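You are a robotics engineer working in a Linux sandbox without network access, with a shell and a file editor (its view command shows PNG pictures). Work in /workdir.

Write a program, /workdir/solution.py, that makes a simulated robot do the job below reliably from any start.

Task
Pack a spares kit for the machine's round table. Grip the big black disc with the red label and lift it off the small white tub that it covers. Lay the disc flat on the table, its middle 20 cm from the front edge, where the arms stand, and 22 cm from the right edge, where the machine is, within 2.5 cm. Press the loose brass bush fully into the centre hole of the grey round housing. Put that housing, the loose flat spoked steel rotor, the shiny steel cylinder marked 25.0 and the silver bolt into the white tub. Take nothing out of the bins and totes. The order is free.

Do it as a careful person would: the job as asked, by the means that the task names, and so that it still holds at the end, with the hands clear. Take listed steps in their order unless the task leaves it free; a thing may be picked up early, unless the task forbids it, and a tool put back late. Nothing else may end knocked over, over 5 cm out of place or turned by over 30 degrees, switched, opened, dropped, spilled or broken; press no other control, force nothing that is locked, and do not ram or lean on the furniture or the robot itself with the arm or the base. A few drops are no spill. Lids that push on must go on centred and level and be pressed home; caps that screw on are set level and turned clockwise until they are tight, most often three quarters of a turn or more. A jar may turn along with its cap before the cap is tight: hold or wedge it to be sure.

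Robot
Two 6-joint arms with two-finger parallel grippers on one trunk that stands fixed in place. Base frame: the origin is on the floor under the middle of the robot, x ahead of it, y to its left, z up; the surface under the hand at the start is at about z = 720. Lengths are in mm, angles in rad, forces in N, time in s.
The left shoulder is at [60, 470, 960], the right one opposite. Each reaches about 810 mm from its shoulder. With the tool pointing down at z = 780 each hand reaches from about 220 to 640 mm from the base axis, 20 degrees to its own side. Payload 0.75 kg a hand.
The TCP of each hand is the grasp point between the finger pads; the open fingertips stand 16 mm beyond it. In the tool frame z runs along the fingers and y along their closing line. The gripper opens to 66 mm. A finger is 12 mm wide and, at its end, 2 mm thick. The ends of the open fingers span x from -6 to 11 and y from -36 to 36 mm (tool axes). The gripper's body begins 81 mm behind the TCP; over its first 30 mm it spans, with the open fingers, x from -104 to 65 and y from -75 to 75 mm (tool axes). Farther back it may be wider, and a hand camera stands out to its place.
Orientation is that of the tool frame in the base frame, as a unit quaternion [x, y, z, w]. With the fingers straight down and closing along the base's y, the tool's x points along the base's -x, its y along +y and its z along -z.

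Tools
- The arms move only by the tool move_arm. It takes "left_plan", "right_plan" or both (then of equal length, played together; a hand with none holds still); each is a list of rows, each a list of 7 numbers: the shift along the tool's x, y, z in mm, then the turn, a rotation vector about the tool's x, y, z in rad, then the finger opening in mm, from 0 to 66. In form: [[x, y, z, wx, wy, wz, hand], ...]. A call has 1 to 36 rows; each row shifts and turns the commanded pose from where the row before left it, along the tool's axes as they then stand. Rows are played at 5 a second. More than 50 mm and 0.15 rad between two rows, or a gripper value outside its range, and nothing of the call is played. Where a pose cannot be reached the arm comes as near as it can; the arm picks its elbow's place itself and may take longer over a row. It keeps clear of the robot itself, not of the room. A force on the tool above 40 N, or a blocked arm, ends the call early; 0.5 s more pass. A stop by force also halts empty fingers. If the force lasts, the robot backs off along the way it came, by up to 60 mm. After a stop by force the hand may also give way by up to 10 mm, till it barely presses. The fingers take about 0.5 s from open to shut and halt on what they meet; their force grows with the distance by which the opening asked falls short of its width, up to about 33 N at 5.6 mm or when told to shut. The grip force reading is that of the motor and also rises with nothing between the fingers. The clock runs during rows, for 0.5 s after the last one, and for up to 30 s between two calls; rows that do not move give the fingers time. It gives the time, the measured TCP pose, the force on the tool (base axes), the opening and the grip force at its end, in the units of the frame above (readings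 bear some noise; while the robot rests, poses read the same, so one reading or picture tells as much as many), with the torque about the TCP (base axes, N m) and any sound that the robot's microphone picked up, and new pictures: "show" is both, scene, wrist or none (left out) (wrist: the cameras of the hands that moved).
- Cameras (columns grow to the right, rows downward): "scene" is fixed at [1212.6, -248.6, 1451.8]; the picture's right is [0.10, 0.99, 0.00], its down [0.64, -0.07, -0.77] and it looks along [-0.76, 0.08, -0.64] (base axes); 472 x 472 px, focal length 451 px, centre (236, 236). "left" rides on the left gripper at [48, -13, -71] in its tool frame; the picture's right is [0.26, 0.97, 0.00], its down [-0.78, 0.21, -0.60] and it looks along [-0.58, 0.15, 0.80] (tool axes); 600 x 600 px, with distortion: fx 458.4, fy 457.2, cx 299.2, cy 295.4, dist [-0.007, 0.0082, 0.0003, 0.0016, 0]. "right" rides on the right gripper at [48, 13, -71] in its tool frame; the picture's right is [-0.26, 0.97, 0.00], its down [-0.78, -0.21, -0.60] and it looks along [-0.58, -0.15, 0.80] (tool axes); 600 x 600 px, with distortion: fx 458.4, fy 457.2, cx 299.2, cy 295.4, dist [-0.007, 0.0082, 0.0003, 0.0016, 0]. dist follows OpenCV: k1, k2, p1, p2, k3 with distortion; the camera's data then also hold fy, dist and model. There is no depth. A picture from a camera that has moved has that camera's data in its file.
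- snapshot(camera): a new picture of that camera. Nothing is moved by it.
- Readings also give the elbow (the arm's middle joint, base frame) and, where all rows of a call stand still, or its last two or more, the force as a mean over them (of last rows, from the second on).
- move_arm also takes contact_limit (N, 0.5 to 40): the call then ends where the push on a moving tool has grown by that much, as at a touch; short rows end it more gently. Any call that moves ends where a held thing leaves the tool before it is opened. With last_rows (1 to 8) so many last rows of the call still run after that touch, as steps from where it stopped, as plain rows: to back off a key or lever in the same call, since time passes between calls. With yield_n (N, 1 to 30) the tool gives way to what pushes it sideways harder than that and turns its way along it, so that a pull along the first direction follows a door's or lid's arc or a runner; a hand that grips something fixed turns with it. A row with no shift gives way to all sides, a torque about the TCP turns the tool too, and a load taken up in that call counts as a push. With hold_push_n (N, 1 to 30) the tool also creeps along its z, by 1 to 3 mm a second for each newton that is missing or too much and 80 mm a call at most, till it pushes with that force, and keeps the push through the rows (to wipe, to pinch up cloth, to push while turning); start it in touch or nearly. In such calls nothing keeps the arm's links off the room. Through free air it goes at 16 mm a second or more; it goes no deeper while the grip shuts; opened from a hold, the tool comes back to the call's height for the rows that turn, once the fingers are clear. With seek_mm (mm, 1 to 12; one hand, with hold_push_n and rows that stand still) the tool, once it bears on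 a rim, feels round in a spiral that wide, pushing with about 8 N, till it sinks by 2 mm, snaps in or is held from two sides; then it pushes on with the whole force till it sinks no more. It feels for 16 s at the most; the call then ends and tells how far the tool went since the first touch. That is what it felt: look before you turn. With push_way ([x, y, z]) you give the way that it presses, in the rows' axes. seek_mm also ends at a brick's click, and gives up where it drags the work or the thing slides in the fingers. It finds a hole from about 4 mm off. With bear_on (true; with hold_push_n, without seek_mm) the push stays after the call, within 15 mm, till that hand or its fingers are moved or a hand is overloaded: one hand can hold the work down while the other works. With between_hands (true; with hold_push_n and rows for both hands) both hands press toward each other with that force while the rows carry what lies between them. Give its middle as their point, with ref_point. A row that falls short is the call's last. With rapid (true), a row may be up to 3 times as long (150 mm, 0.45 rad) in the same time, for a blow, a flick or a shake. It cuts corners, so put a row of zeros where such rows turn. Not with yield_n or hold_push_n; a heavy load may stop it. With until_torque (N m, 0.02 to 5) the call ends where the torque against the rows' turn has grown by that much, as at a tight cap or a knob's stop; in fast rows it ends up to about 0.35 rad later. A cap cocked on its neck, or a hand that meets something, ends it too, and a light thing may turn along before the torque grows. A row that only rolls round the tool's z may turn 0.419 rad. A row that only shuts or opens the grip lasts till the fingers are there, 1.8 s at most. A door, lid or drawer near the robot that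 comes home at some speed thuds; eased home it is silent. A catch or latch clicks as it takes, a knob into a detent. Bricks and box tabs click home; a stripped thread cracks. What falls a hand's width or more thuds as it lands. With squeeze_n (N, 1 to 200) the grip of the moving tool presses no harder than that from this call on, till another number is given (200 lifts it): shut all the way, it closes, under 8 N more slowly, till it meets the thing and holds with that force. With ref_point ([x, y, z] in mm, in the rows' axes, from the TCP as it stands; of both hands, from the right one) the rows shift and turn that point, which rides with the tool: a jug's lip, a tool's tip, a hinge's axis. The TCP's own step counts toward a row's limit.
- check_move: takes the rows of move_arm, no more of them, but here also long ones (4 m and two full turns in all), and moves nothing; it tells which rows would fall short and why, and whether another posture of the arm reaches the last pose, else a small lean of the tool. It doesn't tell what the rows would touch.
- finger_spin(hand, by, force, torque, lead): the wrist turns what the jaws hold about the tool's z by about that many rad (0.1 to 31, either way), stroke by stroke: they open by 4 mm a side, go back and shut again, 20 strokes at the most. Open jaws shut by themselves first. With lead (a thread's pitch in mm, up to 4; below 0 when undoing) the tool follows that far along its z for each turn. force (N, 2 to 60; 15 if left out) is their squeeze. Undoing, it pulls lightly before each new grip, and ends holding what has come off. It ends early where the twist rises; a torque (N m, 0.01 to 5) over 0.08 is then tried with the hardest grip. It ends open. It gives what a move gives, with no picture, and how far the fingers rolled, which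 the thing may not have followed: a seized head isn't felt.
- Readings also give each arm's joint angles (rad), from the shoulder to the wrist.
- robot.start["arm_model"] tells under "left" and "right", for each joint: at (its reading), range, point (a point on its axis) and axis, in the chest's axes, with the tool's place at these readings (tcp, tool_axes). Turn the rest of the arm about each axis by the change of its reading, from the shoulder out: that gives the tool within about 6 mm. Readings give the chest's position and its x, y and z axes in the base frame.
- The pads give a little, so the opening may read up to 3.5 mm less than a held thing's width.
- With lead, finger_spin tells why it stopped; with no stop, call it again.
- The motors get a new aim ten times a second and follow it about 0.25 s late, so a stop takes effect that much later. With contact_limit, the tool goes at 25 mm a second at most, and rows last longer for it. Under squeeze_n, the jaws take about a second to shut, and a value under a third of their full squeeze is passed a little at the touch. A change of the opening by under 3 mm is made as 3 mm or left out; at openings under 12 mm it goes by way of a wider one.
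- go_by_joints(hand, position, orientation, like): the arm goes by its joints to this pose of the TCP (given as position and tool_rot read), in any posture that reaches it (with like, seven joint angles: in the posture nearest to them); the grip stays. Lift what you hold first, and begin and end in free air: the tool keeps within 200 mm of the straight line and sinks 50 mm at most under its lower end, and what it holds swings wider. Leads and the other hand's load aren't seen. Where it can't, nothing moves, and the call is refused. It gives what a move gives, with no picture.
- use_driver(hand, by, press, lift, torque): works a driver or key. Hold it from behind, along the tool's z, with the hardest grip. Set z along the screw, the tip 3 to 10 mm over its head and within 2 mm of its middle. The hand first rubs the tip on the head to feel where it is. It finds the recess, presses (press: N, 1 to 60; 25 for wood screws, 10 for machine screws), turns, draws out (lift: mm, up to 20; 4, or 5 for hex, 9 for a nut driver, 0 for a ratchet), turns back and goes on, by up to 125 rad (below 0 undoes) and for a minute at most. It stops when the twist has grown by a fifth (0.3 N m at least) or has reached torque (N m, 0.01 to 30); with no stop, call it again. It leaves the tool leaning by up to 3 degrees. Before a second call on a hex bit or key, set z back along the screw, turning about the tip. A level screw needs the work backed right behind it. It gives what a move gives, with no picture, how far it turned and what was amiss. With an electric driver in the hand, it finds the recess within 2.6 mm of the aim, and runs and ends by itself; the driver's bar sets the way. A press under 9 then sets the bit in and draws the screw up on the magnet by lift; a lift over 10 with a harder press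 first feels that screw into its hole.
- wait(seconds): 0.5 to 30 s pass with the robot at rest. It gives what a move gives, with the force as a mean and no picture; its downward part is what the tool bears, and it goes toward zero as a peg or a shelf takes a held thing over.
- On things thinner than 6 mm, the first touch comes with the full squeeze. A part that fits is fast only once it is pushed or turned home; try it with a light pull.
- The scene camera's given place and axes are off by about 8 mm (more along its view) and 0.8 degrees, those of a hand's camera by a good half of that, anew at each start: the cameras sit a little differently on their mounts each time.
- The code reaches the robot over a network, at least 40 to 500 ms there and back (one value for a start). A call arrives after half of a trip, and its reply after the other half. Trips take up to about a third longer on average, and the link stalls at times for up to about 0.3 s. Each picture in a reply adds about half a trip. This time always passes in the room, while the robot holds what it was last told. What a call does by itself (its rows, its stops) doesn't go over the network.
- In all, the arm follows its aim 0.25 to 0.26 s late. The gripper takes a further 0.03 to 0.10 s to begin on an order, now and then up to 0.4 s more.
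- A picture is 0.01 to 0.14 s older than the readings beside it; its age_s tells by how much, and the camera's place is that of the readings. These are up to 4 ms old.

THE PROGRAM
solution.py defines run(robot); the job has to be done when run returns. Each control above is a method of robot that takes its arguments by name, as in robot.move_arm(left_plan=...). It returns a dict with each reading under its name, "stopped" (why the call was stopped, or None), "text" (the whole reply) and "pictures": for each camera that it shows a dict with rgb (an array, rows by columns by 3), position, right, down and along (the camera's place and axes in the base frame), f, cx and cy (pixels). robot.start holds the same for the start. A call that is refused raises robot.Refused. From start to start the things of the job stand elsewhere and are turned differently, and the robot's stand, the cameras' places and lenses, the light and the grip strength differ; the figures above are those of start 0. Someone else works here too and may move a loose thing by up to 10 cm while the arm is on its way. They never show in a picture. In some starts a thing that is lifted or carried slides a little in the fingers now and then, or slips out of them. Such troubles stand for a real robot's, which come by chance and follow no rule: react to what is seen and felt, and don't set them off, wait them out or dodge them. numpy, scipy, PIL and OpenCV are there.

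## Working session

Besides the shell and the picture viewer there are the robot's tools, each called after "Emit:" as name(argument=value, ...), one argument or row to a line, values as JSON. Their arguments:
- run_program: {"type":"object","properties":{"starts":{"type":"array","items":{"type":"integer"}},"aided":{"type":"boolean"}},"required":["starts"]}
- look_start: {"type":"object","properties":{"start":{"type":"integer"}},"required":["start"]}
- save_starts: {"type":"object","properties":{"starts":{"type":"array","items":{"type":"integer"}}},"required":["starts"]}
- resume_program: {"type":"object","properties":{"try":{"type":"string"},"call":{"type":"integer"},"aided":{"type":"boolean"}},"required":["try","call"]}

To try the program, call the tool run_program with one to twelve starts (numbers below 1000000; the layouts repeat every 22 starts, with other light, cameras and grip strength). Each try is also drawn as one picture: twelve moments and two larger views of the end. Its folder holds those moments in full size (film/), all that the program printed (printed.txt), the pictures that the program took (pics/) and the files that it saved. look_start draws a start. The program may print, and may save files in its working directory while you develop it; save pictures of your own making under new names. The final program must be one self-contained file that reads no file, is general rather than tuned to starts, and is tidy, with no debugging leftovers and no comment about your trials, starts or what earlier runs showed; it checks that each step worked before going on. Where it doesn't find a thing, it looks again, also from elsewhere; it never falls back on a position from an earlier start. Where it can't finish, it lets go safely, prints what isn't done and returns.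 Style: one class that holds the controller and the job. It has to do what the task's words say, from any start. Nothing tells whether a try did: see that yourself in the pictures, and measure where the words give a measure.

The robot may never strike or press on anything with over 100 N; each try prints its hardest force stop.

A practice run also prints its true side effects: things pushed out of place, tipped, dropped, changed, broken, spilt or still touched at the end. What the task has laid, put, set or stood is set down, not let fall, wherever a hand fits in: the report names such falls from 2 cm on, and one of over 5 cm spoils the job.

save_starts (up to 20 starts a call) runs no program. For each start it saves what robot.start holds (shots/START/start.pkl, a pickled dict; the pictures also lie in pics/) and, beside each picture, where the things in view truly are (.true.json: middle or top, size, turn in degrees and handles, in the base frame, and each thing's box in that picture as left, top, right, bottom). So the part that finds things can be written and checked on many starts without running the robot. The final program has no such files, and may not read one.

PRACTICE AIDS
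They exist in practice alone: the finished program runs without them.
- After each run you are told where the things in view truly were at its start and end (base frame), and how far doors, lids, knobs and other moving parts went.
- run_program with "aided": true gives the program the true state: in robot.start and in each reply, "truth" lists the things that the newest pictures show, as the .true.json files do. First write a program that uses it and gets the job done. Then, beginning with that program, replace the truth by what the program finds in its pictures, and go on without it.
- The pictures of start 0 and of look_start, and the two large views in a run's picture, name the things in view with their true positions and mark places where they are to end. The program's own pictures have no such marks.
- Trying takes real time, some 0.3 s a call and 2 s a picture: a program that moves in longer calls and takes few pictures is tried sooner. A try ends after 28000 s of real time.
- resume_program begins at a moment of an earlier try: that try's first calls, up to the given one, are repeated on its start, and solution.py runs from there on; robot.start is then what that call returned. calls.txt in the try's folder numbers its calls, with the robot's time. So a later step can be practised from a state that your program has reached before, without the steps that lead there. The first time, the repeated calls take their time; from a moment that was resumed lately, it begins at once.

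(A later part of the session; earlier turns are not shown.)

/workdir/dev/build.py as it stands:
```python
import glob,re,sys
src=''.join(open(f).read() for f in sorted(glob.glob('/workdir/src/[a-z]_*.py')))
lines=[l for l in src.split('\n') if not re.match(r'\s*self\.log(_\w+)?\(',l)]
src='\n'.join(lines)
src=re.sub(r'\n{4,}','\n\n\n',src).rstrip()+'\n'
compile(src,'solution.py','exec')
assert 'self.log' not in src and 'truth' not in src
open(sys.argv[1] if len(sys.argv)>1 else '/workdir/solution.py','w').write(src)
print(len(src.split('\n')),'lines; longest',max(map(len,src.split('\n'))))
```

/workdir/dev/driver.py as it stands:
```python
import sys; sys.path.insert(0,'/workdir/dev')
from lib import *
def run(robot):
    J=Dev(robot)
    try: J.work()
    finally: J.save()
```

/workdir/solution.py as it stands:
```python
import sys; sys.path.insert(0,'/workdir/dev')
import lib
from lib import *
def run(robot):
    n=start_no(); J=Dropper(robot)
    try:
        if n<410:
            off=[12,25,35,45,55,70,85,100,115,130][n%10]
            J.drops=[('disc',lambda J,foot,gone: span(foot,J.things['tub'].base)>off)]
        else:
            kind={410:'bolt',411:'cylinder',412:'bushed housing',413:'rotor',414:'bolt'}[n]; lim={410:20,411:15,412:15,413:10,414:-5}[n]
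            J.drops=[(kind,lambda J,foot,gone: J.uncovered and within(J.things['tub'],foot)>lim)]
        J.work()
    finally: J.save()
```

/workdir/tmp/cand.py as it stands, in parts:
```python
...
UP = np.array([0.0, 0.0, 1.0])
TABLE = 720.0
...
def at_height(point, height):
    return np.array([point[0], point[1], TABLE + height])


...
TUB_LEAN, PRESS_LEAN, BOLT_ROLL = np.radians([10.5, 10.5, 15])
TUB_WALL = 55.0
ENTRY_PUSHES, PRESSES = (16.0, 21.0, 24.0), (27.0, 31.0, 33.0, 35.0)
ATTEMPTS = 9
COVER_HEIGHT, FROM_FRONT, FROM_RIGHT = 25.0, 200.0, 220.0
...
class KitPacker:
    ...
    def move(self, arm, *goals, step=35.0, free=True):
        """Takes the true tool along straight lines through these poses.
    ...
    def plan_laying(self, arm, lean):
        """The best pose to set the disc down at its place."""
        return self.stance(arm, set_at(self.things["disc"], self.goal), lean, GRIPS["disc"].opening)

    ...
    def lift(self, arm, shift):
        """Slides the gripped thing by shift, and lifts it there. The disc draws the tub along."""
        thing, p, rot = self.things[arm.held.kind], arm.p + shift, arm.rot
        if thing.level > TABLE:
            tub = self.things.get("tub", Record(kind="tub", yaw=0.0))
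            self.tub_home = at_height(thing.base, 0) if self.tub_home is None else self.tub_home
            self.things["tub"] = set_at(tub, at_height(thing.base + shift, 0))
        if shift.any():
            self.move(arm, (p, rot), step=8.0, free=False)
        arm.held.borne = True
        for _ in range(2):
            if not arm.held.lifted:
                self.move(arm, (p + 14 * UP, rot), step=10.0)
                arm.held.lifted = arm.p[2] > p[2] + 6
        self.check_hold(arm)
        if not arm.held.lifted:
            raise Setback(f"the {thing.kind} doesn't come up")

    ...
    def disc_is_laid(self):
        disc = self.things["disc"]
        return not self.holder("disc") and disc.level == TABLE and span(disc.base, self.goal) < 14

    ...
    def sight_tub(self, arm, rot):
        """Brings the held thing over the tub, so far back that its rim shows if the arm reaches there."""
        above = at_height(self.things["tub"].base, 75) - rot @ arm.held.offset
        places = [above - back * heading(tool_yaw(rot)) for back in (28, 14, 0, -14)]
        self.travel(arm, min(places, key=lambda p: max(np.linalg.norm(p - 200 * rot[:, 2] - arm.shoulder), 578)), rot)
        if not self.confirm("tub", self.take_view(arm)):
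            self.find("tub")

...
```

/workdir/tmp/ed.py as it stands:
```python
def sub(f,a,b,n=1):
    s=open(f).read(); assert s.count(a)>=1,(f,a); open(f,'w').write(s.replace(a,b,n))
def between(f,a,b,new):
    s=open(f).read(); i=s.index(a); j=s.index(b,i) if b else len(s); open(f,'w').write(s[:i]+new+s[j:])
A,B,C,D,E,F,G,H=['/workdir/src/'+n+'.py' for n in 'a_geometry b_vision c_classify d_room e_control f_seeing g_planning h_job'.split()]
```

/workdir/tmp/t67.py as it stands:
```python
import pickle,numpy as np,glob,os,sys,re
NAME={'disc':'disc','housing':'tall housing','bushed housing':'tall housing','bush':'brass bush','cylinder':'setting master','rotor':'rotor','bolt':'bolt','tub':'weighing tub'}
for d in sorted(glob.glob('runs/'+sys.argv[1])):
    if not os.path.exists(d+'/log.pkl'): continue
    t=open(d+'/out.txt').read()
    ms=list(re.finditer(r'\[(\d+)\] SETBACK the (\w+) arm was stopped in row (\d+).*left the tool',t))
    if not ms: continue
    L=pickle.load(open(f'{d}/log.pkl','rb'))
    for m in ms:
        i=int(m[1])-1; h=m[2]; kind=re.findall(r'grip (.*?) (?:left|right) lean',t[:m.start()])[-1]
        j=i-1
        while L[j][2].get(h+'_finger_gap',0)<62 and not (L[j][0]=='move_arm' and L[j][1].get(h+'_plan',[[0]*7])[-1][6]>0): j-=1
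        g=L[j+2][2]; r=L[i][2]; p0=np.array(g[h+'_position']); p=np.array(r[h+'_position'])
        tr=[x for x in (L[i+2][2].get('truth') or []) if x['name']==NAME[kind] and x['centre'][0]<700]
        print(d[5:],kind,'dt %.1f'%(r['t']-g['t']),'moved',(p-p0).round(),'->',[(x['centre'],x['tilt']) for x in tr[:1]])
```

```bash
cd /workdir; grep "goal\|see disc\|SETBACK" runs/048_start410/out.txt | cut -c1-130; python3 tmp/t67.py '04[78]*'; python3 dev/build.py; python3 -m pyflakes solution.py 2>&1 | head; sed -n '/def right_disc/,/def see_bush/p' solution.py
```

```text
[22] goal [ 334.9 -286.3  720. ] disc [501.1  -2.5 745. ]
[26]   see disc [504.7  -3.1 744.1] yaw 0 fit 0.93 view 0.42 truth ([494.0, 0.0, 773.0], 745.0, -90.0, 0)
[42]   see disc [ 337.  -290.8  719.2] yaw 0 fit 1.00 view 0.94 truth ([334.0, -286.0, 748.0], 720.0, -148.0, 0)
[44]   see disc [ 336.1 -286.4  716.2] yaw 0 fit 0.90 view 0.73 truth ([334.0, -286.0, 748.0], 720.0, -148.0, 0)
[44] goal [ 328.4 -291.2  720. ] disc [ 337.7 -289.9  719.6]
[106] SETBACK the held thing left the tool
[157] SETBACK the left arm was stopped in row 7 (left hand): the held thing left the tool; the commanded pose is now the measured 
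[209] SETBACK the right arm was stopped in row 24 (right hand): the held thing left the tool; the commanded pose is now the measur
[255]   see disc [ 337.8 -289.7  719.7] yaw 0 fit 1.00 view 0.94 truth ([334.0, -286.0, 748.0], 720.0, -148.0, 0)
[255] goal [ 326.2 -284.8  720. ] disc [ 337.7 -289.7  720. ]
047_start400 disc dt 5.0 moved [-2.  4. 46.] -> [([464.0, -135.0, 782.0], 24)]
048_start410 bushed housing dt 4.7 moved [ -7. -80.  19.] -> [([260.0, 83.0, 735.0], 0)]
048_start410 rotor dt 8.2 moved [102. -70.  83.] -> [([336.0, -19.0, 726.0], 0)]
1961 lines; longest 120
python3.13: No module named pyflakes
    def right_disc(self, disc):
        """Takes up a disc that lies askew, turns it level and carries it high over to its place."""
        grip = self.plan_righting(disc)
        draw = grip and self.plan_draw(grip, "disc")
        if not draw:
            raise Setback("no hand gets at the disc")
        arm, rot = grip.arm, grip.rot
        self.set_opening(arm, GRIPS["disc"].opening)
        self.travel(arm, grip.p - 70 * rot[:, 2], rot)
        seen = refine(self.take_view(arm), "disc", disc.base, 0.0, 6, 6, disc.tilt, DISC_CONTOUR + DISC_FACE)
        base = seen.base if seen.fit > 0.6 else disc.base
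        self.settle(arm, grip.p + base - disc.base - 20 * rot[:, 2], rot)
        self.lower(arm, grip.p + base - disc.base, rot)
        self.shut_on(arm, set_at(disc, base), grip.lean, disc.tilt)
        self.lift(arm, draw.path[-1] - draw.path[0])
        foot = grip.upright @ arm.held.offset
        self.move(arm, (at_height(arm.p, max(78 - foot[2], arm.p[2] - TABLE)), grip.upright), step=10.0)
        rot = self.plan_laying(arm, grip.lean).rot
        self.travel(arm, self.goal + 78 * UP - rot @ arm.held.offset, rot)

    def measure_disc(self):
        """Whether the disc is at its place. Seeing it from where the front edge was seen ties the two together."""
        self.find("disc")
        if not self.uncovered:
            self.confirm("disc", self.view_from(self.arms["right"], *FRONT_VIEWS[0]))
        self.place_goal()
        return self.disc_is_laid()

    def disc_is_laid(self):
        disc = self.things["disc"]
        return not (self.holder("disc") or self.fallen) and disc.level == TABLE and span(disc.base, self.goal) < 14

    def lay_disc(self):
        """Lifts the disc off the tub and lays it at its place."""
        if self.fallen and not self.holder("disc"):
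            askew = self.find_fallen_disc()
            if askew:
                self.right_disc(askew)
            elif self.things["disc"].level == TABLE:
                self.find("tub")
        if not self.holder("disc"):
            for kind in [kind for kind in self.things if kind not in ("disc", "tub")]:
                room = beside(self.goal[None], columns_of(self.things[kind])).min() - SHAPES["disc"].radius
                if self.holder(kind) or room < 10:
                    self.stop_over(kind)
        if not self.disc_is_laid():
            arm = self.take("disc", self.plan_laying)
            self.put_down(arm, self.goal, (self.plan_laying(arm, arm.held.lean) or arm).rot)
            self.fallen = False
        self.lane = self.lane[:0]
        if not self.measure_disc():
            raise Setback("the disc lies off its place")
        self.find("tub")
        self.tub_yaw = self.things["tub"].yaw if self.tub_yaw is None else self.tub_yaw
        self.uncovered = True
        pushed, self.wedged = self.wedged & set(self.things), set()
        for kind in pushed:
            self.find(kind)

    def see_bush(self, arm):
```

```bash
cd /workdir/tmp; python3 - <<'E'
from ed import *
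sub(H,'''        rot = self.plan_laying(arm, grip.lean).rot
''','''        rot = (self.plan_laying(arm, grip.lean) or arm).rot
''')
sub(H,'''        if thing.level > TABLE:
            tub = self.things.get(''','''        if thing.level == TABLE + COVER_HEIGHT:
            tub = self.things.get(''')
sub(H,'''        foot = grip.upright @ arm.held.offset
        self.move(arm, (at_height(arm.p, max(78 - foot[2], arm.p[2] - TABLE)), grip.upright), step=10.0)
''','''        height = max(OVER_TUB - (grip.upright @ arm.held.offset)[2], arm.p[2] - TABLE)
        self.move(arm, (at_height(arm.p, height), grip.upright), step=10.0)
''')
sub(H,"self.goal + 78 * UP - rot","self.goal + OVER_TUB * UP - rot")
sub(H,'at_height(self.things["tub"].base, 75) - rot','at_height(self.things["tub"].base, OVER_TUB) - rot')
sub(E,"TUB_WALL = 55.0\n","TUB_WALL = 55.0\nOVER_TUB = 76.0  # the height at which a thing's foot is clear of the tub\n")
sub(H,'''    def disc_is_laid(self):
''','''    def disc_is_laid(self):
        """Whether the disc has been set down at its place; one that has fallen there is laid anew."""
''')
E
cd /workdir; cp dev/driver.py solution.py; python3 dev/build.py tmp/cand.py
```

```text
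1963 lines; longest 120
```

Emit:
run_program(
  starts=[440,441,442,443,444,445,446,447,448,449,450],
  aided=true,
)

```text
start 440: the program ran to its end; ended at 527 s after 222 calls; force stops 0; side effects: none; picture: runs/049_start440/film.png
truly, at the start (base frame, mm): disc middle [540.0, -162.0, 773.0], turned -90.0 degrees; tall housing middle [369.0, -25.0, 735.0], turned -38.0 degrees; rotor middle [528.0, 176.0, 726.0], turned -58.0 degrees; weighing tub middle [540.0, -162.0, 750.0], turned -90.0 degrees; setting master middle [475.0, 62.0, 732.0], turned -155.0 degrees; bolt middle [365.0, -327.0, 729.0], turned 2.0 degrees; brass bush middle [430.0, -2.0, 726.0], turned -90.0 degrees; parts scale tare button middle [394.0, 263.0, 739.0], slid to -0.0 (shut 0.0, open 2.0); parts scale middle [480.0, 318.0, 729.0], turned -90.0 degrees
truly, at the end (base frame, mm): disc middle [524.0, -376.0, 748.0], turned -111.0 degrees; stores table top [520.0, -150.0, 720.0], turned -90.0 degrees; tall housing middle [544.0, -174.0, 739.0], turned -87.0 degrees; rotor middle [502.0, -169.0, 755.0], turned -116.0 degrees; weighing tub middle [521.0, -172.0, 750.0], turned -91.0 degrees; bolt middle [539.0, -136.0, 733.0], turned -2.0 degrees; parts scale tare button middle [394.0, 263.0, 739.0], slid to -0.0 (shut 0.0, open 2.0); parts scale middle [480.0, 318.0, 729.0], turned -90.0 degrees; brass bush middle [544.0, -174.0, 747.0], turned -135.0 degrees
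truly, parts that move: parts scale tare button slides from 0 (shut) to 2 (open) mm: -0 at the start, -0 to -0 on the way, -0 at the end
Setback: the left arm was stopped in row 14 (left hand): the held thing left the tool; the commanded pose is now the measured one
The kit is packed.

start 441: the program ran to its end; ended at 564 s after 239 calls; force stops 0; side effects: none; picture: runs/049_start441/film.png
truly, at the start (base frame, mm): disc middle [592.0, -100.0, 773.0], turned -90.0 degrees; stores table top [520.0, -150.0, 720.0], turned -90.0 degrees; tall housing middle [377.0, -123.0, 735.0], turned -162.0 degrees; rotor middle [657.0, 174.0, 726.0], turned -120.0 degrees; weighing tub middle [592.0, -100.0, 750.0], turned -90.0 degrees; setting master middle [536.0, 125.0, 732.0], turned 164.0 degrees; bolt middle [451.0, -191.0, 729.0], turned 65.0 degrees; brass bush middle [482.0, 60.0, 726.0], turned -90.0 degrees; parts scale tare button middle [446.0, 325.0, 739.0], slid to -0.0 (shut 0.0, open 2.0)
truly, at the end (base frame, mm): disc middle [522.0, -381.0, 748.0], turned -128.0 degrees; stores table top [520.0, -150.0, 720.0], turned -90.0 degrees; tall housing middle [614.0, -103.0, 739.0], turned 156.0 degrees; rotor middle [572.0, -98.0, 758.0], turned 171.0 degrees; weighing tub middle [589.0, -101.0, 750.0], turned -88.0 degrees; setting master middle [566.0, -99.0, 736.0], turned 89.0 degrees; bolt middle [602.0, -63.0, 733.0], turned 3.0 degrees; parts scale middle [532.0, 380.0, 729.0], turned -90.0 degrees; batch card middle [420.0, 640.0, 720.0], turned -90.0 degrees
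truly, parts that move: parts scale tare button slides from 0 (shut) to 2 (open) mm: -0 at the start, -0 to -0 on the way, -0 at the end
The kit is packed.

start 442: the program ran to its end; ended at 582 s after 225 calls; force stops 0; side effects: none; picture: runs/049_start442/film.png
truly, at the start (base frame, mm): disc middle [522.0, 0.0, 773.0], turned -90.0 degrees; stores table top [320.0, -50.0, 720.0], turned -90.0 degrees; tall housing middle [324.0, 77.0, 735.0], turned -18.0 degrees; rotor middle [323.0, 299.0, 726.0], turned 15.0 degrees; weighing tub middle [522.0, 0.0, 750.0], turned -90.0 degrees; setting master middle [495.0, 266.0, 732.0], turned 134.0 degrees; bolt middle [402.0, 32.0, 729.0], turned -117.0 degrees; parts scale tare button middle [376.0, 425.0, 739.0], slid to -0.0 (shut 0.0, open 2.0); brass bush middle [412.0, 160.0, 726.0], turned -90.0 degrees; parts scale middle [462.0, 480.0, 729.0], turned -90.0 degrees
truly, at the end (base frame, mm): disc middle [325.0, -282.0, 748.0], turned -55.0 degrees; stores table top [320.0, -50.0, 720.0], turned -90.0 degrees; tall housing middle [518.0, 26.0, 739.0], turned 0.0 degrees; rotor middle [513.0, -17.0, 755.0], turned 94.0 degrees; weighing tub middle [518.0, 3.0, 750.0], turned -92.0 degrees; setting master middle [526.0, -21.0, 736.0], turned 119.0 degrees; parts scale tare button middle [376.0, 425.0, 739.0], slid to -0.0 (shut 0.0, open 2.0); parts scale middle [462.0, 480.0, 729.0], turned -90.0 degrees
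truly, parts that move: parts scale tare button slides from 0 (shut) to 2 (open) mm: -0 at the start, -0 to -0 on the way, -0 at the end
The kit is packed.

start 443: the program ran to its end; ended at 458 s after 187 calls; force stops 0; side effects: none; picture: runs/049_start443/film.png
truly, at the start (base frame, mm): disc middle [490.0, -139.0, 773.0], turned -90.0 degrees; tall housing middle [308.0, -26.0, 735.0], turned 72.0 degrees; rotor middle [468.0, 184.0, 726.0], turned 73.0 degrees; weighing tub middle [490.0, -139.0, 750.0], turned -90.0 degrees; setting master middle [473.0, 81.0, 732.0], turned -142.0 degrees; bolt middle [339.0, -165.0, 729.0], turned 160.0 degrees; brass bush middle [380.0, 21.0, 726.0], turned -90.0 degrees; parts scale tare button middle [344.0, 286.0, 739.0], slid to -0.0 (shut 0.0, open 2.0); parts scale middle [430.0, 341.0, 729.0], turned -90.0 degrees
truly, at the end (base frame, mm): disc middle [472.0, -329.0, 748.0], turned -110.0 degrees; stores table top [470.0, -100.0, 720.0], turned -90.0 degrees; tall housing middle [500.0, -148.0, 739.0], turned 7.0 degrees; rotor middle [458.0, -139.0, 758.0], turned -15.0 degrees; weighing tub middle [476.0, -144.0, 750.0], turned -94.0 degrees; setting master middle [454.0, -139.0, 736.0], turned 178.0 degrees; parts scale tare button middle [344.0, 286.0, 739.0], slid to -0.0 (shut 0.0, open 2.0); parts scale middle [430.0, 341.0, 729.0], turned -90.0 degrees; brass bush middle [500.0, -148.0, 747.0], turned -164.0 degrees
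truly, parts that move: parts scale tare button slides from 0 (shut) to 2 (open) mm: -0 at the start, -0 to -0 on the way, -0 at the end
The kit is packed.

start 444: the program ran to its end; ended at 572 s after 220 calls; force stops 0; side effects: none; picture: runs/049_start444/film.png
truly, at the start (base frame, mm): disc middle [521.0, -100.0, 773.0], turned -90.0 degrees; stores table top [420.0, -150.0, 720.0], turned -90.0 degrees; tall housing middle [331.0, -46.0, 735.0], turned 0.0 degrees; rotor middle [524.0, 228.0, 726.0], turned -132.0 degrees; weighing tub middle [521.0, -100.0, 750.0], turned -90.0 degrees; setting master middle [595.0, 80.0, 732.0], turned -111.0 degrees; bolt middle [290.0, -208.0, 729.0], turned 26.0 degrees; brass bush middle [411.0, 60.0, 726.0], turned -90.0 degrees; parts scale tare button middle [375.0, 325.0, 739.0], slid to -0.0 (shut 0.0, open 2.0); parts scale middle [461.0, 380.0, 729.0], turned -90.0 degrees
truly, at the end (base frame, mm): disc middle [418.0, -380.0, 748.0], turned -161.0 degrees; stores table top [420.0, -150.0, 720.0], turned -90.0 degrees; tall housing middle [543.0, -102.0, 739.0], turned -60.0 degrees; rotor middle [503.0, -97.0, 755.0], turned 131.0 degrees; weighing tub middle [519.0, -100.0, 750.0], turned -89.0 degrees; setting master middle [496.0, -95.0, 736.0], turned 134.0 degrees; bolt middle [537.0, -64.0, 733.0], turned 0.0 degrees; parts scale tare button middle [375.0, 325.0, 739.0], slid to -0.0 (shut 0.0, open 2.0); parts scale middle [461.0, 380.0, 729.0], turned -90.0 degrees
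truly, parts that move: parts scale tare button slides from 0 (shut) to 2 (open) mm: -0 at the start, -0 to -0 on the way, -0 at the end
The kit is packed.

start 445: the program ran to its end; ended at 576 s after 228 calls; force stops 0; side effects: none; picture: runs/049_start445/film.png
truly, at the start (base frame, mm): disc middle [490.0, -10.0, 773.0], turned -90.0 degrees; stores table top [470.0, -100.0, 720.0], turned -90.0 degrees; tall housing middle [294.0, 121.0, 735.0], turned -174.0 degrees; rotor middle [541.0, 247.0, 726.0], turned 75.0 degrees; weighing tub middle [490.0, -10.0, 750.0], turned -90.0 degrees; setting master middle [631.0, 170.0, 732.0], turned -74.0 degrees; bolt middle [337.0, 51.0, 729.0], turned -125.0 degrees; brass bush middle [380.0, 150.0, 726.0], turned -90.0 degrees; parts scale tare button middle [344.0, 415.0, 739.0], slid to -0.0 (shut 0.0, open 2.0); parts scale middle [430.0, 470.0, 729.0], turned -90.0 degrees
truly, at the end (base frame, mm): disc middle [468.0, -328.0, 748.0], turned -162.0 degrees; stores table top [470.0, -100.0, 720.0], turned -90.0 degrees; tall housing middle [490.0, 11.0, 739.0], turned -131.0 degrees; rotor middle [494.0, -32.0, 755.0], turned 83.0 degrees; weighing tub middle [491.0, -13.0, 750.0], turned -91.0 degrees; setting master middle [497.0, -36.0, 736.0], turned -95.0 degrees; parts scale tare button middle [344.0, 415.0, 739.0], slid to -0.0 (shut 0.0, open 2.0); parts scale middle [430.0, 470.0, 729.0], turned -90.0 degrees
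truly, parts that move: parts scale tare button slides from 0 (shut) to 2 (open) mm: -0 at the start, -0 to -0 on the way, -0 at the end
The kit is packed.

start 446: the program ran to its end; ended at 933 s after 384 calls; force stops 0; side effects: tall housing/cap tipped; tall housing on the floor; tall housing/cap was dropped, not set down; picture: runs/049_start446/film.png
truly, at the start (base frame, mm): disc middle [559.0, -50.0, 773.0], turned -90.0 degrees; stores table top [470.0, -100.0, 720.0], turned -90.0 degrees; tall housing middle [368.0, 76.0, 735.0], turned 104.0 degrees; rotor middle [426.0, 279.0, 726.0], turned -141.0 degrees; weighing tub middle [559.0, -50.0, 750.0], turned -90.0 degrees; setting master middle [524.0, 113.0, 732.0], turned 61.0 degrees; bolt middle [436.0, -28.0, 729.0], turned -54.0 degrees; brass bush middle [449.0, 110.0, 726.0], turned -90.0 degrees; parts scale tare button middle [413.0, 375.0, 739.0], slid to -0.0 (shut 0.0, open 2.0); parts scale middle [499.0, 430.0, 729.0], turned -90.0 degrees
truly, at the end (base frame, mm): disc middle [467.0, -327.0, 748.0], turned -146.0 degrees; stores table top [470.0, -100.0, 720.0], turned -90.0 degrees; rotor middle [538.0, -49.0, 755.0], turned 129.0 degrees; weighing tub middle [555.0, -51.0, 750.0], turned -89.0 degrees; setting master middle [531.0, -48.0, 736.0], turned -9.0 degrees; parts scale tare button middle [413.0, 375.0, 739.0], slid to -0.0 (shut 0.0, open 2.0); parts scale middle [499.0, 430.0, 729.0], turned -90.0 degrees
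truly, parts that move: parts scale tare button slides from 0 (shut) to 2 (open) mm: -0 at the start, -0 to -0 on the way, -0 at the end
Setback: the housing is nowhere to be seen
Setback: the left arm was stopped in row 16 (left hand): the held thing left the tool; the commanded pose is now the measured one
Setback: the bush is not between the fingers
Setback: the housing is nowhere to be seen
Setback: the left arm was stopped in row 10 (left hand): the held thing left the tool; the commanded pose is now the measured one
Setback: the bush is nowhere to be seen
Setback: no hand gets at the bush
Setback: the bush is nowhere to be seen
Setback: no hand gets at the bush
Setback: the bush is nowhere to be seen
Setback: no hand gets at the bolt
Not done: pressing the bush home, packing the bushed housing

start 447: the program ran to its end; ended at 546 s after 201 calls; force stops 0; side effects: none; picture: runs/049_start447/film.png
truly, at the start (base frame, mm): disc middle [490.0, -44.0, 773.0], turned -90.0 degrees; tall housing middle [327.0, -25.0, 735.0], turned 12.0 degrees; rotor middle [355.0, 205.0, 726.0], turned -132.0 degrees; weighing tub middle [490.0, -44.0, 750.0], turned -90.0 degrees; setting master middle [507.0, 190.0, 732.0], turned 157.0 degrees; bolt middle [325.0, -86.0, 729.0], turned 169.0 degrees; brass bush middle [380.0, 116.0, 726.0], turned -90.0 degrees; parts scale tare button middle [344.0, 381.0, 739.0], slid to -0.0 (shut 0.0, open 2.0); parts scale middle [430.0, 436.0, 729.0], turned -90.0 degrees
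truly, at the end (base frame, mm): disc middle [471.0, -281.0, 748.0], turned -124.0 degrees; stores table top [470.0, -50.0, 720.0], turned -90.0 degrees; tall housing middle [513.0, -50.0, 739.0], turned -44.0 degrees; rotor middle [473.0, -42.0, 758.0], turned 146.0 degrees; weighing tub middle [490.0, -45.0, 750.0], turned -91.0 degrees; setting master middle [467.0, -43.0, 736.0], turned 51.0 degrees; parts scale tare button middle [344.0, 381.0, 739.0], slid to -0.0 (shut 0.0, open 2.0); parts scale middle [430.0, 436.0, 729.0], turned -90.0 degrees
truly, parts that move: parts scale tare button slides from 0 (shut) to 2 (open) mm: -0 at the start, -0 to -0 on the way, -0 at the end
The kit is packed.

start 448: the program ran to its end; ended at 569 s after 224 calls; force stops 0; side effects: none; picture: runs/049_start448/film.png
truly, at the start (base frame, mm): disc middle [440.0, -90.0, 773.0], turned -90.0 degrees; tall housing middle [289.0, -19.0, 735.0], turned 138.0 degrees; rotor middle [348.0, 164.0, 726.0], turned 98.0 degrees; weighing tub middle [440.0, -90.0, 750.0], turned -90.0 degrees; setting master middle [469.0, 108.0, 732.0], turned 115.0 degrees; bolt middle [244.0, -104.0, 729.0], turned 123.0 degrees; brass bush middle [330.0, 70.0, 726.0], turned -90.0 degrees; parts scale tare button middle [294.0, 335.0, 739.0], slid to -0.0 (shut 0.0, open 2.0); parts scale middle [380.0, 390.0, 729.0], turned -90.0 degrees
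truly, at the end (base frame, mm): disc middle [421.0, -277.0, 748.0], turned -107.0 degrees; stores table top [420.0, -50.0, 720.0], turned -90.0 degrees; tall housing middle [457.0, -94.0, 739.0], turned 115.0 degrees; rotor middle [415.0, -89.0, 755.0], turned 23.0 degrees; weighing tub middle [433.0, -90.0, 750.0], turned -91.0 degrees; setting master middle [410.0, -88.0, 736.0], turned 137.0 degrees; bolt middle [445.0, -55.0, 733.0], turned -8.0 degrees; parts scale tare button middle [294.0, 335.0, 739.0], slid to -0.0 (shut 0.0, open 2.0); parts scale middle [380.0, 390.0, 729.0], turned -90.0 degrees; brass bush middle [457.0, -94.0, 747.0], turned -126.0 degrees
truly, parts that move: parts scale tare button slides from 0 (shut) to 2 (open) mm: -0 at the start, -0 to -0 on the way, -0 at the end
The kit is packed.

start 449: the program ran to its end; ended at 460 s after 202 calls; force stops 0; side effects: none; picture: runs/049_start449/film.png
truly, at the start (base frame, mm): disc middle [490.0, -209.0, 773.0], turned -90.0 degrees; stores table top [470.0, -150.0, 720.0], turned -90.0 degrees; tall housing middle [331.0, -49.0, 735.0], turned -86.0 degrees; rotor middle [441.0, 114.0, 726.0], turned 17.0 degrees; weighing tub middle [490.0, -209.0, 750.0], turned -90.0 degrees; setting master middle [560.0, 47.0, 732.0], turned -146.0 degrees; bolt middle [373.0, -202.0, 729.0], turned -17.0 degrees; brass bush middle [380.0, -49.0, 726.0], turned -90.0 degrees; parts scale tare button middle [344.0, 216.0, 739.0], slid to -0.0 (shut 0.0, open 2.0); parts scale middle [430.0, 271.0, 729.0], turned -90.0 degrees
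truly, at the end (base frame, mm): disc middle [470.0, -381.0, 748.0], turned -110.0 degrees; stores table top [470.0, -150.0, 720.0], turned -90.0 degrees; tall housing middle [517.0, -206.0, 739.0], turned -148.0 degrees; rotor middle [476.0, -203.0, 757.0], turned -61.0 degrees; weighing tub middle [493.0, -204.0, 750.0], turned -91.0 degrees; setting master middle [470.0, -201.0, 736.0], turned 161.0 degrees; parts scale middle [430.0, 271.0, 729.0], turned -90.0 degrees; parts scale tare button middle [344.0, 216.0, 739.0], slid to -0.0 (shut 0.0, open 2.0); brass bush middle [517.0, -206.0, 747.0], turned -107.0 degrees
truly, parts that move: parts scale tare button slides from 0 (shut) to 2 (open) mm: -0 at the start, -0 to -0 on the way, -0 at the end
The kit is packed.

start 450: the program ran to its end; ended at 599 s after 226 calls; force stops 0; side effects: none; picture: runs/049_start450/film.png
truly, at the start (base frame, mm): disc middle [558.0, -50.0, 773.0], turned -90.0 degrees; stores table top [420.0, -100.0, 720.0], turned -90.0 degrees; tall housing middle [377.0, -24.0, 735.0], turned 167.0 degrees; rotor middle [477.0, 234.0, 726.0], turned 170.0 degrees; weighing tub middle [558.0, -50.0, 750.0], turned -90.0 degrees; setting master middle [512.0, 115.0, 732.0], turned -44.0 degrees; bolt middle [441.0, -112.0, 729.0], turned 85.0 degrees; brass bush middle [448.0, 110.0, 726.0], turned -90.0 degrees; parts scale tare button middle [412.0, 375.0, 739.0], slid to -0.0 (shut 0.0, open 2.0); parts scale middle [498.0, 430.0, 729.0], turned -90.0 degrees
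truly, at the end (base frame, mm): disc middle [423.0, -326.0, 748.0], turned -156.0 degrees; stores table top [420.0, -100.0, 720.0], turned -90.0 degrees; tall housing middle [584.0, -55.0, 739.0], turned 111.0 degrees; rotor middle [542.0, -50.0, 755.0], turned 83.0 degrees; weighing tub middle [559.0, -52.0, 750.0], turned -91.0 degrees; setting master middle [536.0, -48.0, 736.0], turned -132.0 degrees; bolt middle [573.0, -17.0, 733.0], turned -2.0 degrees; parts scale middle [498.0, 430.0, 729.0], turned -90.0 degrees
truly, parts that move: parts scale tare button slides from 0 (shut) to 2 (open) mm: -0 at the start, -0 to -0 on the way, -0 at the end
The kit is packed.
```

```bash
cd /workdir && ls runs | tail -15 && grep -v "  mv" runs/049_start446/out.txt | cut -c1-220 | head -150
```

```text
048_start411
048_start412
048_start413
048_start414
049_start440
049_start441
049_start442
049_start443
049_start444
049_start445
049_start446
049_start447
049_start448
049_start449
049_start450
[13] mount right namespace(shift=array([ 4.5,  4.8, -2.9]), merit=np.float64(1.0))
[22] mount left namespace(shift=array([-1.1, -2.6,  2.8]), merit=np.float64(0.9333333333333333))
[22] goal [ 477.4 -332.8  720. ] disc [569.4 -52.7 745. ]
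[22] back 825.0 clutter 267
[22]     disc [569.4 -52.7 745. ] truth err [10.4 -2.7]
[22]     housing [377.7  74.3 720. ] truth err [ 9.7 -1.7]
[22]     bush [459.2 108.2 720. ] truth err [10.2 -1.8]
[22]     cylinder [534.9 111.  720. ] truth err [10.9 -2. ]
[22]     rotor [436.5 278.3 720. ] truth err [10.5 -0.7]
[22]     bolt [443.4 -29.1 720. ] truth err [ 7.4 -1.1]
[22]     left [-0.3  1.  -1.7  0.9 -0.4  0.6] [-0.3  2.3  3.3] [ 0.1 -0.4 -0. ]
[22]     right [-0.8  0.4 -1.1  0.8 -0.5 -1.5] [ 0.3 -2.3  3.7] [-0.1  0.2 -0. ]
[22] grip disc right lean 32.0 yaw 39.32 cost 9.18 draw [-46.3 -99.8   0. ] []
[26]   see disc [571.9 -55.2 746.1] yaw -0 fit 0.93 view 0.42 truth ([559.0, -50.0, 773.0], 745.0, -90.0, 0)
[26]       -> [569.6 -52.9 745.1]
[41]   see disc [ 475.8 -330.3  721.6] yaw -0 fit 1.00 view 0.91 truth ([467.0, -327.0, 748.0], 720.0, -146.0, 0)
[41]       -> [ 476.1 -330.2  720.1]
[43]   see disc [ 474.5 -330.   720.8] yaw -0 fit 1.00 view 0.31 truth ([467.0, -327.0, 748.0], 720.0, -146.0, 0)
[43]       -> [ 475.  -329.4  720.1]
[43] goal [ 477.6 -333.7  720. ] disc [ 475.  -329.4  720.1]
[45]   see tub [ 522.  -151.9  719.8] yaw -0 fit 1.00 view 1.00 truth ([512.0, -149.0, 750.0], 720.0, -90.0, 0)
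[45]       -> [ 521.9 -151.9  720. ]
[45] grip bush left lean 5.0 yaw -42.18 cost 0.14 draw [0. 0. 0.] []
[49]   see bush [459.8 108.6 716.6] yaw 0 fit 0.97 view 1.00 truth ([449.0, 110.0, 726.0], 720.0, -90.0, 0)
[49]       -> [459.2 108.5 719.3]
[51]   see bush [458.5 109.2 720.2] yaw -0 fit 0.76 view 1.00 truth ([449.0, 110.0, 726.0], 720.0, -90.0, 0)
[51]       -> [458.9 108.7 720.2]
[59]   see bush [375.3  75.3 781.1] yaw -0 fit 0.96 view 0.76 truth ([367.0, 77.0, 786.0], 780.0, -99.0, 0)
[59]   see housing [377.8  73.6 720. ] yaw -0 fit 0.89 view 0.78 truth ([368.0, 76.0, 735.0], 720.0, 104.0, 0)
[59]       -> [377.8  73.9 720. ]
[59] rel [-2.5  1.8 61.2]
[61]   see bush [378.7  73.4 757.5] yaw 0 fit 0.92 view 0.76 truth ([370.0, 75.0, 764.0], 757.0, -99.0, 0)
[61]   see housing [377.5  74.  719.9] yaw -0 fit 0.87 view 0.69 truth ([368.0, 76.0, 735.0], 720.0, 104.0, 0)
[61]       -> [377.6  74.1 720. ]
[61] rel [ 1.2 -0.6 37.6]
[63]   press 4.0 [380.1  71.4 768.4] [6.6, -9.8, 10.7]
[65]   see bush [377.4  73.9 744.4] yaw -0 fit 0.82 view 0.75 truth ([369.0, 74.0, 748.0], 741.0, -99.0, 2)
[65]   see housing [377.5  74.  720.2] yaw -0 fit 0.84 view 0.56 truth ([368.0, 75.0, 735.0], 720.0, 105.0, 0)
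[65]       -> [377.6  74.  720.1]
[65] rel [-0.2 -0.  24.3]
[66]   press 16.0 [377.7  74.3 763.7] [1.3, -1.6, 14.1]
[68]   see bush [374.   77.9 741.8] yaw -0 fit 0.57 view 0.75 truth ([368.0, 76.0, 746.0], 735.0, -99.0, 21)
[68]   see housing [378.1  73.9 720.1] yaw -0 fit 0.87 view 0.51 truth ([368.0, 76.0, 735.0], 720.0, 105.0, 0)
[68]       -> [378.1  74.  720. ]
[68] rel [-4.1  4.  21.8]
[70]   see bush [377.9  75.1 757.2] yaw -0 fit 0.76 view 0.75 truth ([372.0, 73.0, 760.0], 748.0, -99.0, 22)
[70]   see housing NONE truth ([373.0, 72.0, 748.0], 733.0, 105.0, 0)
[73]   see housing NONE truth ([267.0, -387.0, 33.0], 0.0, -59.0, 96)
[75]   see housing NONE truth ([384.0, -1250.0, 15.0], -7.0, 144.0, 159)
[77]   see housing NONE truth ([384.0, -1250.0, 15.0], -7.0, 144.0, 159)
[79]   see housing NONE truth ([384.0, -1250.0, 15.0], -7.0, 144.0, 159)
[81]   see housing NONE truth ([384.0, -1250.0, 15.0], -7.0, 144.0, 159)
[83]   see housing NONE truth ([384.0, -1250.0, 15.0], -7.0, 144.0, 159)
[83] SETBACK the housing is nowhere to be seen
[86]   see bush [374.8  78.5 788. ] yaw -0 fit 0.63 view 0.75 truth ([370.0, 76.0, 790.0], 778.0, -99.0, 22)
[86]   see housing NONE truth ([384.0, -1250.0, 15.0], -7.0, 144.0, 159)
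[89]   see housing NONE truth ([384.0, -1250.0, 15.0], -7.0, 144.0, 159)
[91]   see housing NONE truth ([384.0, -1250.0, 15.0], -7.0, 144.0, 159)
[93]   see housing NONE truth ([384.0, -1250.0, 15.0], -7.0, 144.0, 159)
[95]   see housing NONE truth ([384.0, -1250.0, 15.0], -7.0, 144.0, 159)
[97] SETBACK the left arm was stopped in row 16 (left hand): the held thing left the tool; the commanded pose is now the measured one
[103]   see bush NONE truth ([325.0, 326.0, 726.0], 720.0, 147.0, 180)
[105]   see bush [336.2 322.5 722.5] yaw -0 fit 0.62 view 1.00 truth ([325.0, 326.0, 726.0], 720.0, 147.0, 180)
[105]       -> [335.7 323.3 720.1]
[105] grip bush left lean 0.0 yaw -28.01 cost 0.0 draw [0. 0. 0.] []
[108]   see bush [336.9 325.3 711.9] yaw 0 fit 0.75 view 1.00 truth ([325.0, 326.0, 726.0], 720.0, 147.0, 180)
[108]       -> [336.1 325.1 718.3]
[110]   see bush [336.  325.4 716.6] yaw 0 fit 0.63 view 1.00 truth ([325.0, 326.0, 726.0], 720.0, 147.0, 180)
[110]       -> [335.9 325.2 718. ]
[115] SETBACK the bush is not between the fingers
[121]   see bush [340.3 326.1 707.5] yaw 0 fit 0.87 view 1.00 truth ([329.0, 326.0, 726.0], 720.0, 137.0, 180)
[121]       -> [339.2 325.1 719.5]
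[121] grip bush left lean 0.0 yaw -27.42 cost 0.0 draw [0. 0. 0.] []
[124]   see bush [342.8 324.6 712.4] yaw 0 fit 0.81 view 1.00 truth ([329.0, 326.0, 726.0], 720.0, 137.0, 180)
[124]       -> [340.4 324.9 718.3]
[126]   see bush [340.9 324.7 716.5] yaw 0 fit 0.59 view 1.00 truth ([329.0, 326.0, 726.0], 720.0, 137.0, 180)
[126]       -> [340.1 324.9 718. ]
[132]   see bush [377.5  73.5 777.1] yaw 0 fit 0.63 view 0.79 truth ([368.0, 76.0, 790.0], 783.0, 114.0, 179)
[132]   see housing NONE truth ([384.0, -1250.0, 15.0], -7.0, 144.0, 159)
[135]   see housing NONE truth ([384.0, -1250.0, 15.0], -7.0, 144.0, 159)
[137]   see housing NONE truth ([384.0, -1250.0, 15.0], -7.0, 144.0, 159)
[139]   see housing NONE truth ([384.0, -1250.0, 15.0], -7.0, 144.0, 159)
[141]   see housing NONE truth ([384.0, -1250.0, 15.0], -7.0, 144.0, 159)
[143]   see housing NONE truth ([384.0, -1250.0, 15.0], -7.0, 144.0, 159)
[145]   see housing NONE truth ([384.0, -1250.0, 15.0], -7.0, 144.0, 159)
[145] SETBACK the housing is nowhere to be seen
[148]   see bush [379.1  72.8 776.1] yaw 0 fit 0.65 view 0.79 truth ([369.0, 75.0, 790.0], 783.0, 114.0, 180)
[148]   see housing NONE truth ([384.0, -1250.0, 15.0], -7.0, 144.0, 159)
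[151]   see housing NONE truth ([384.0, -1250.0, 15.0], -7.0, 144.0, 159)
[153] SETBACK the left arm was stopped in row 10 (left hand): the held thing left the tool; the commanded pose is now the measured one
[159]   see bush NONE truth ([250.0, 151.0, 898.0], 886.0, 112.0, 154)
[161]   see bush NONE truth ([250.0, 151.0, 898.0], 886.0, 112.0, 154)
[164]   see bush NONE truth ([250.0, 151.0, 898.0], 886.0, 112.0, 154)
[167]   see bush NONE truth ([250.0, 151.0, 898.0], 886.0, 112.0, 154)
[169]   see bush NONE truth ([250.0, 151.0, 898.0], 886.0, 112.0, 154)
[171]   see bush NONE truth ([250.0, 151.0, 898.0], 886.0, 112.0, 154)
[173]   see bush NONE truth ([250.0, 151.0, 898.0], 886.0, 112.0, 154)
[176]   see bush NONE truth ([250.0, 151.0, 898.0], 886.0, 112.0, 154)
[178]   see bush NONE truth ([250.0, 151.0, 898.0], 886.0, 112.0, 154)
[180]   see bush NONE truth ([250.0, 151.0, 898.0], 886.0, 112.0, 154)
[182]   see bush NONE truth ([250.0, 151.0, 898.0], 886.0, 112.0, 154)
[182] SETBACK the bush is nowhere to be seen
[183] SETBACK no hand gets at the bush
[187]   see bush NONE truth ([250.0, 151.0, 898.0], 886.0, 112.0, 154)
[189]   see bush NONE truth ([250.0, 151.0, 898.0], 886.0, 112.0, 154)
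[192]   see bush NONE truth ([250.0, 151.0, 898.0], 886.0, 112.0, 154)
[195]   see bush NONE truth ([250.0, 151.0, 898.0], 886.0, 112.0, 154)
[197]   see bush NONE truth ([250.0, 151.0, 898.0], 886.0, 112.0, 154)
[199]   see bush NONE truth ([250.0, 151.0, 898.0], 886.0, 112.0, 154)
[201]   see bush NONE truth ([250.0, 151.0, 898.0], 886.0, 112.0, 154)
[204]   see bush NONE truth ([250.0, 151.0, 898.0], 886.0, 112.0, 154)
[206]   see bush NONE truth ([250.0, 151.0, 898.0], 886.0, 112.0, 154)
[208]   see bush NONE truth ([250.0, 151.0, 898.0], 886.0, 112.0, 154)
[210]   see bush NONE truth ([250.0, 151.0, 898.0], 886.0, 112.0, 154)
[210] SETBACK the bush is nowhere to be seen
[211] SETBACK no hand gets at the bush
[215]   see bush NONE truth ([250.0, 151.0, 898.0], 886.0, 112.0, 154)
[217]   see bush NONE truth ([250.0, 151.0, 898.0], 886.0, 112.0, 154)
[220]   see bush NONE truth ([250.0, 151.0, 898.0], 886.0, 112.0, 154)
[223]   see bush NONE truth ([250.0, 151.0, 898.0], 886.0, 112.0, 154)
[225]   see bush NONE truth ([250.0, 151.0, 898.0], 886.0, 112.0, 154)
[227]   see bush NONE truth ([250.0, 151.0, 898.0], 886.0, 112.0, 154)
[229]   see bush NONE truth ([250.0, 151.0, 898.0], 886.0, 112.0, 154)
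[232]   see bush NONE truth ([250.0, 151.0, 898.0], 886.0, 112.0, 154)
[234]   see bush NONE truth ([250.0, 151.0, 898.0], 886.0, 112.0, 154)
[236]   see bush NONE truth ([250.0, 151.0, 898.0], 886.0, 112.0, 154)
[238]   see bush NONE truth ([250.0, 151.0, 898.0], 886.0, 112.0, 154)
[238] SETBACK the bush is nowhere to be seen
[239] grip bolt right lean 5.0 yaw 127.9 cost 7.95 draw [0. 0. 0.] []
[242]   see bolt NONE truth ([508.0, 11.0, 729.0], 720.0, -35.0, 0)
[245]   see bolt NONE truth ([508.0, 11.0, 729.0], 720.0, -35.0, 0)
[247]   see bolt [516.7  12.1 720. ] yaw 133 fit 0.80 view 1.00 truth ([508.0, 11.0, 729.0], 720.0, -35.0, 0)
[247]       -> [516.6  11.9 720. ]
[248] SETBACK no hand gets at the bolt
[252]   see bolt NONE truth ([508.0, 11.0, 729.0], 720.0, -35.0, 0)
[254]   see bolt [518.3   6.  720. ] yaw 323 fit 0.78 view 1.00 truth ([508.0, 11.0, 729.0], 720.0, -35.0, 0)
[254]       -> [518.3   5.8 720. ]
[254] make room bolt {'disc': np.float64(248.05122913505193), 'housing': np.float64(131.8850981776331), 'bush': np.float64(311.3177463977582), 'cylinder': np.float64(83.19005970380661), 'rotor': np.float64(256.0704188828
[254] grip bolt left lean 32.0 yaw -37.48 cost 6.23 draw [0. 0. 0.] []
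[258]   see bolt [531.4   1.1 720. ] yaw 330 fit 0.80 view 1.00 truth ([508.0, 11.0, 729.0], 720.0, -35.0, 0)
[258]       -> [531.4   1.1 720. ]
[264] stopover bolt [390. -45. 720.]
[269] grip bolt right lean 10.0 yaw -22.81 cost 4.66 draw [0. 0. 0.] []
[273]   see bolt [376.9 -43.8 720. ] yaw 329 fit 0.97 view 1.00 truth ([365.0, -38.0, 729.0], 720.0, -31.0, 0)
[273]       -> [376.9 -43.2 720. ]
[281]   see tub [ 522.2 -153.5  720.1] yaw -0 fit 0.92 view 0.59 truth ([512.0, -149.0, 750.0], 720.0, -90.0, 0)
[281]       -> [ 522.2 -153.5  720. ]
[283] short 3.15
[289]   see tub [ 522.7 -142.5  719.2] yaw 88 fit 1.00 view 0.98 truth ([512.0, -140.0, 750.0], 720.0, -92.0, 0)
[289]       -> [ 522.2 -142.8  719.9]
```

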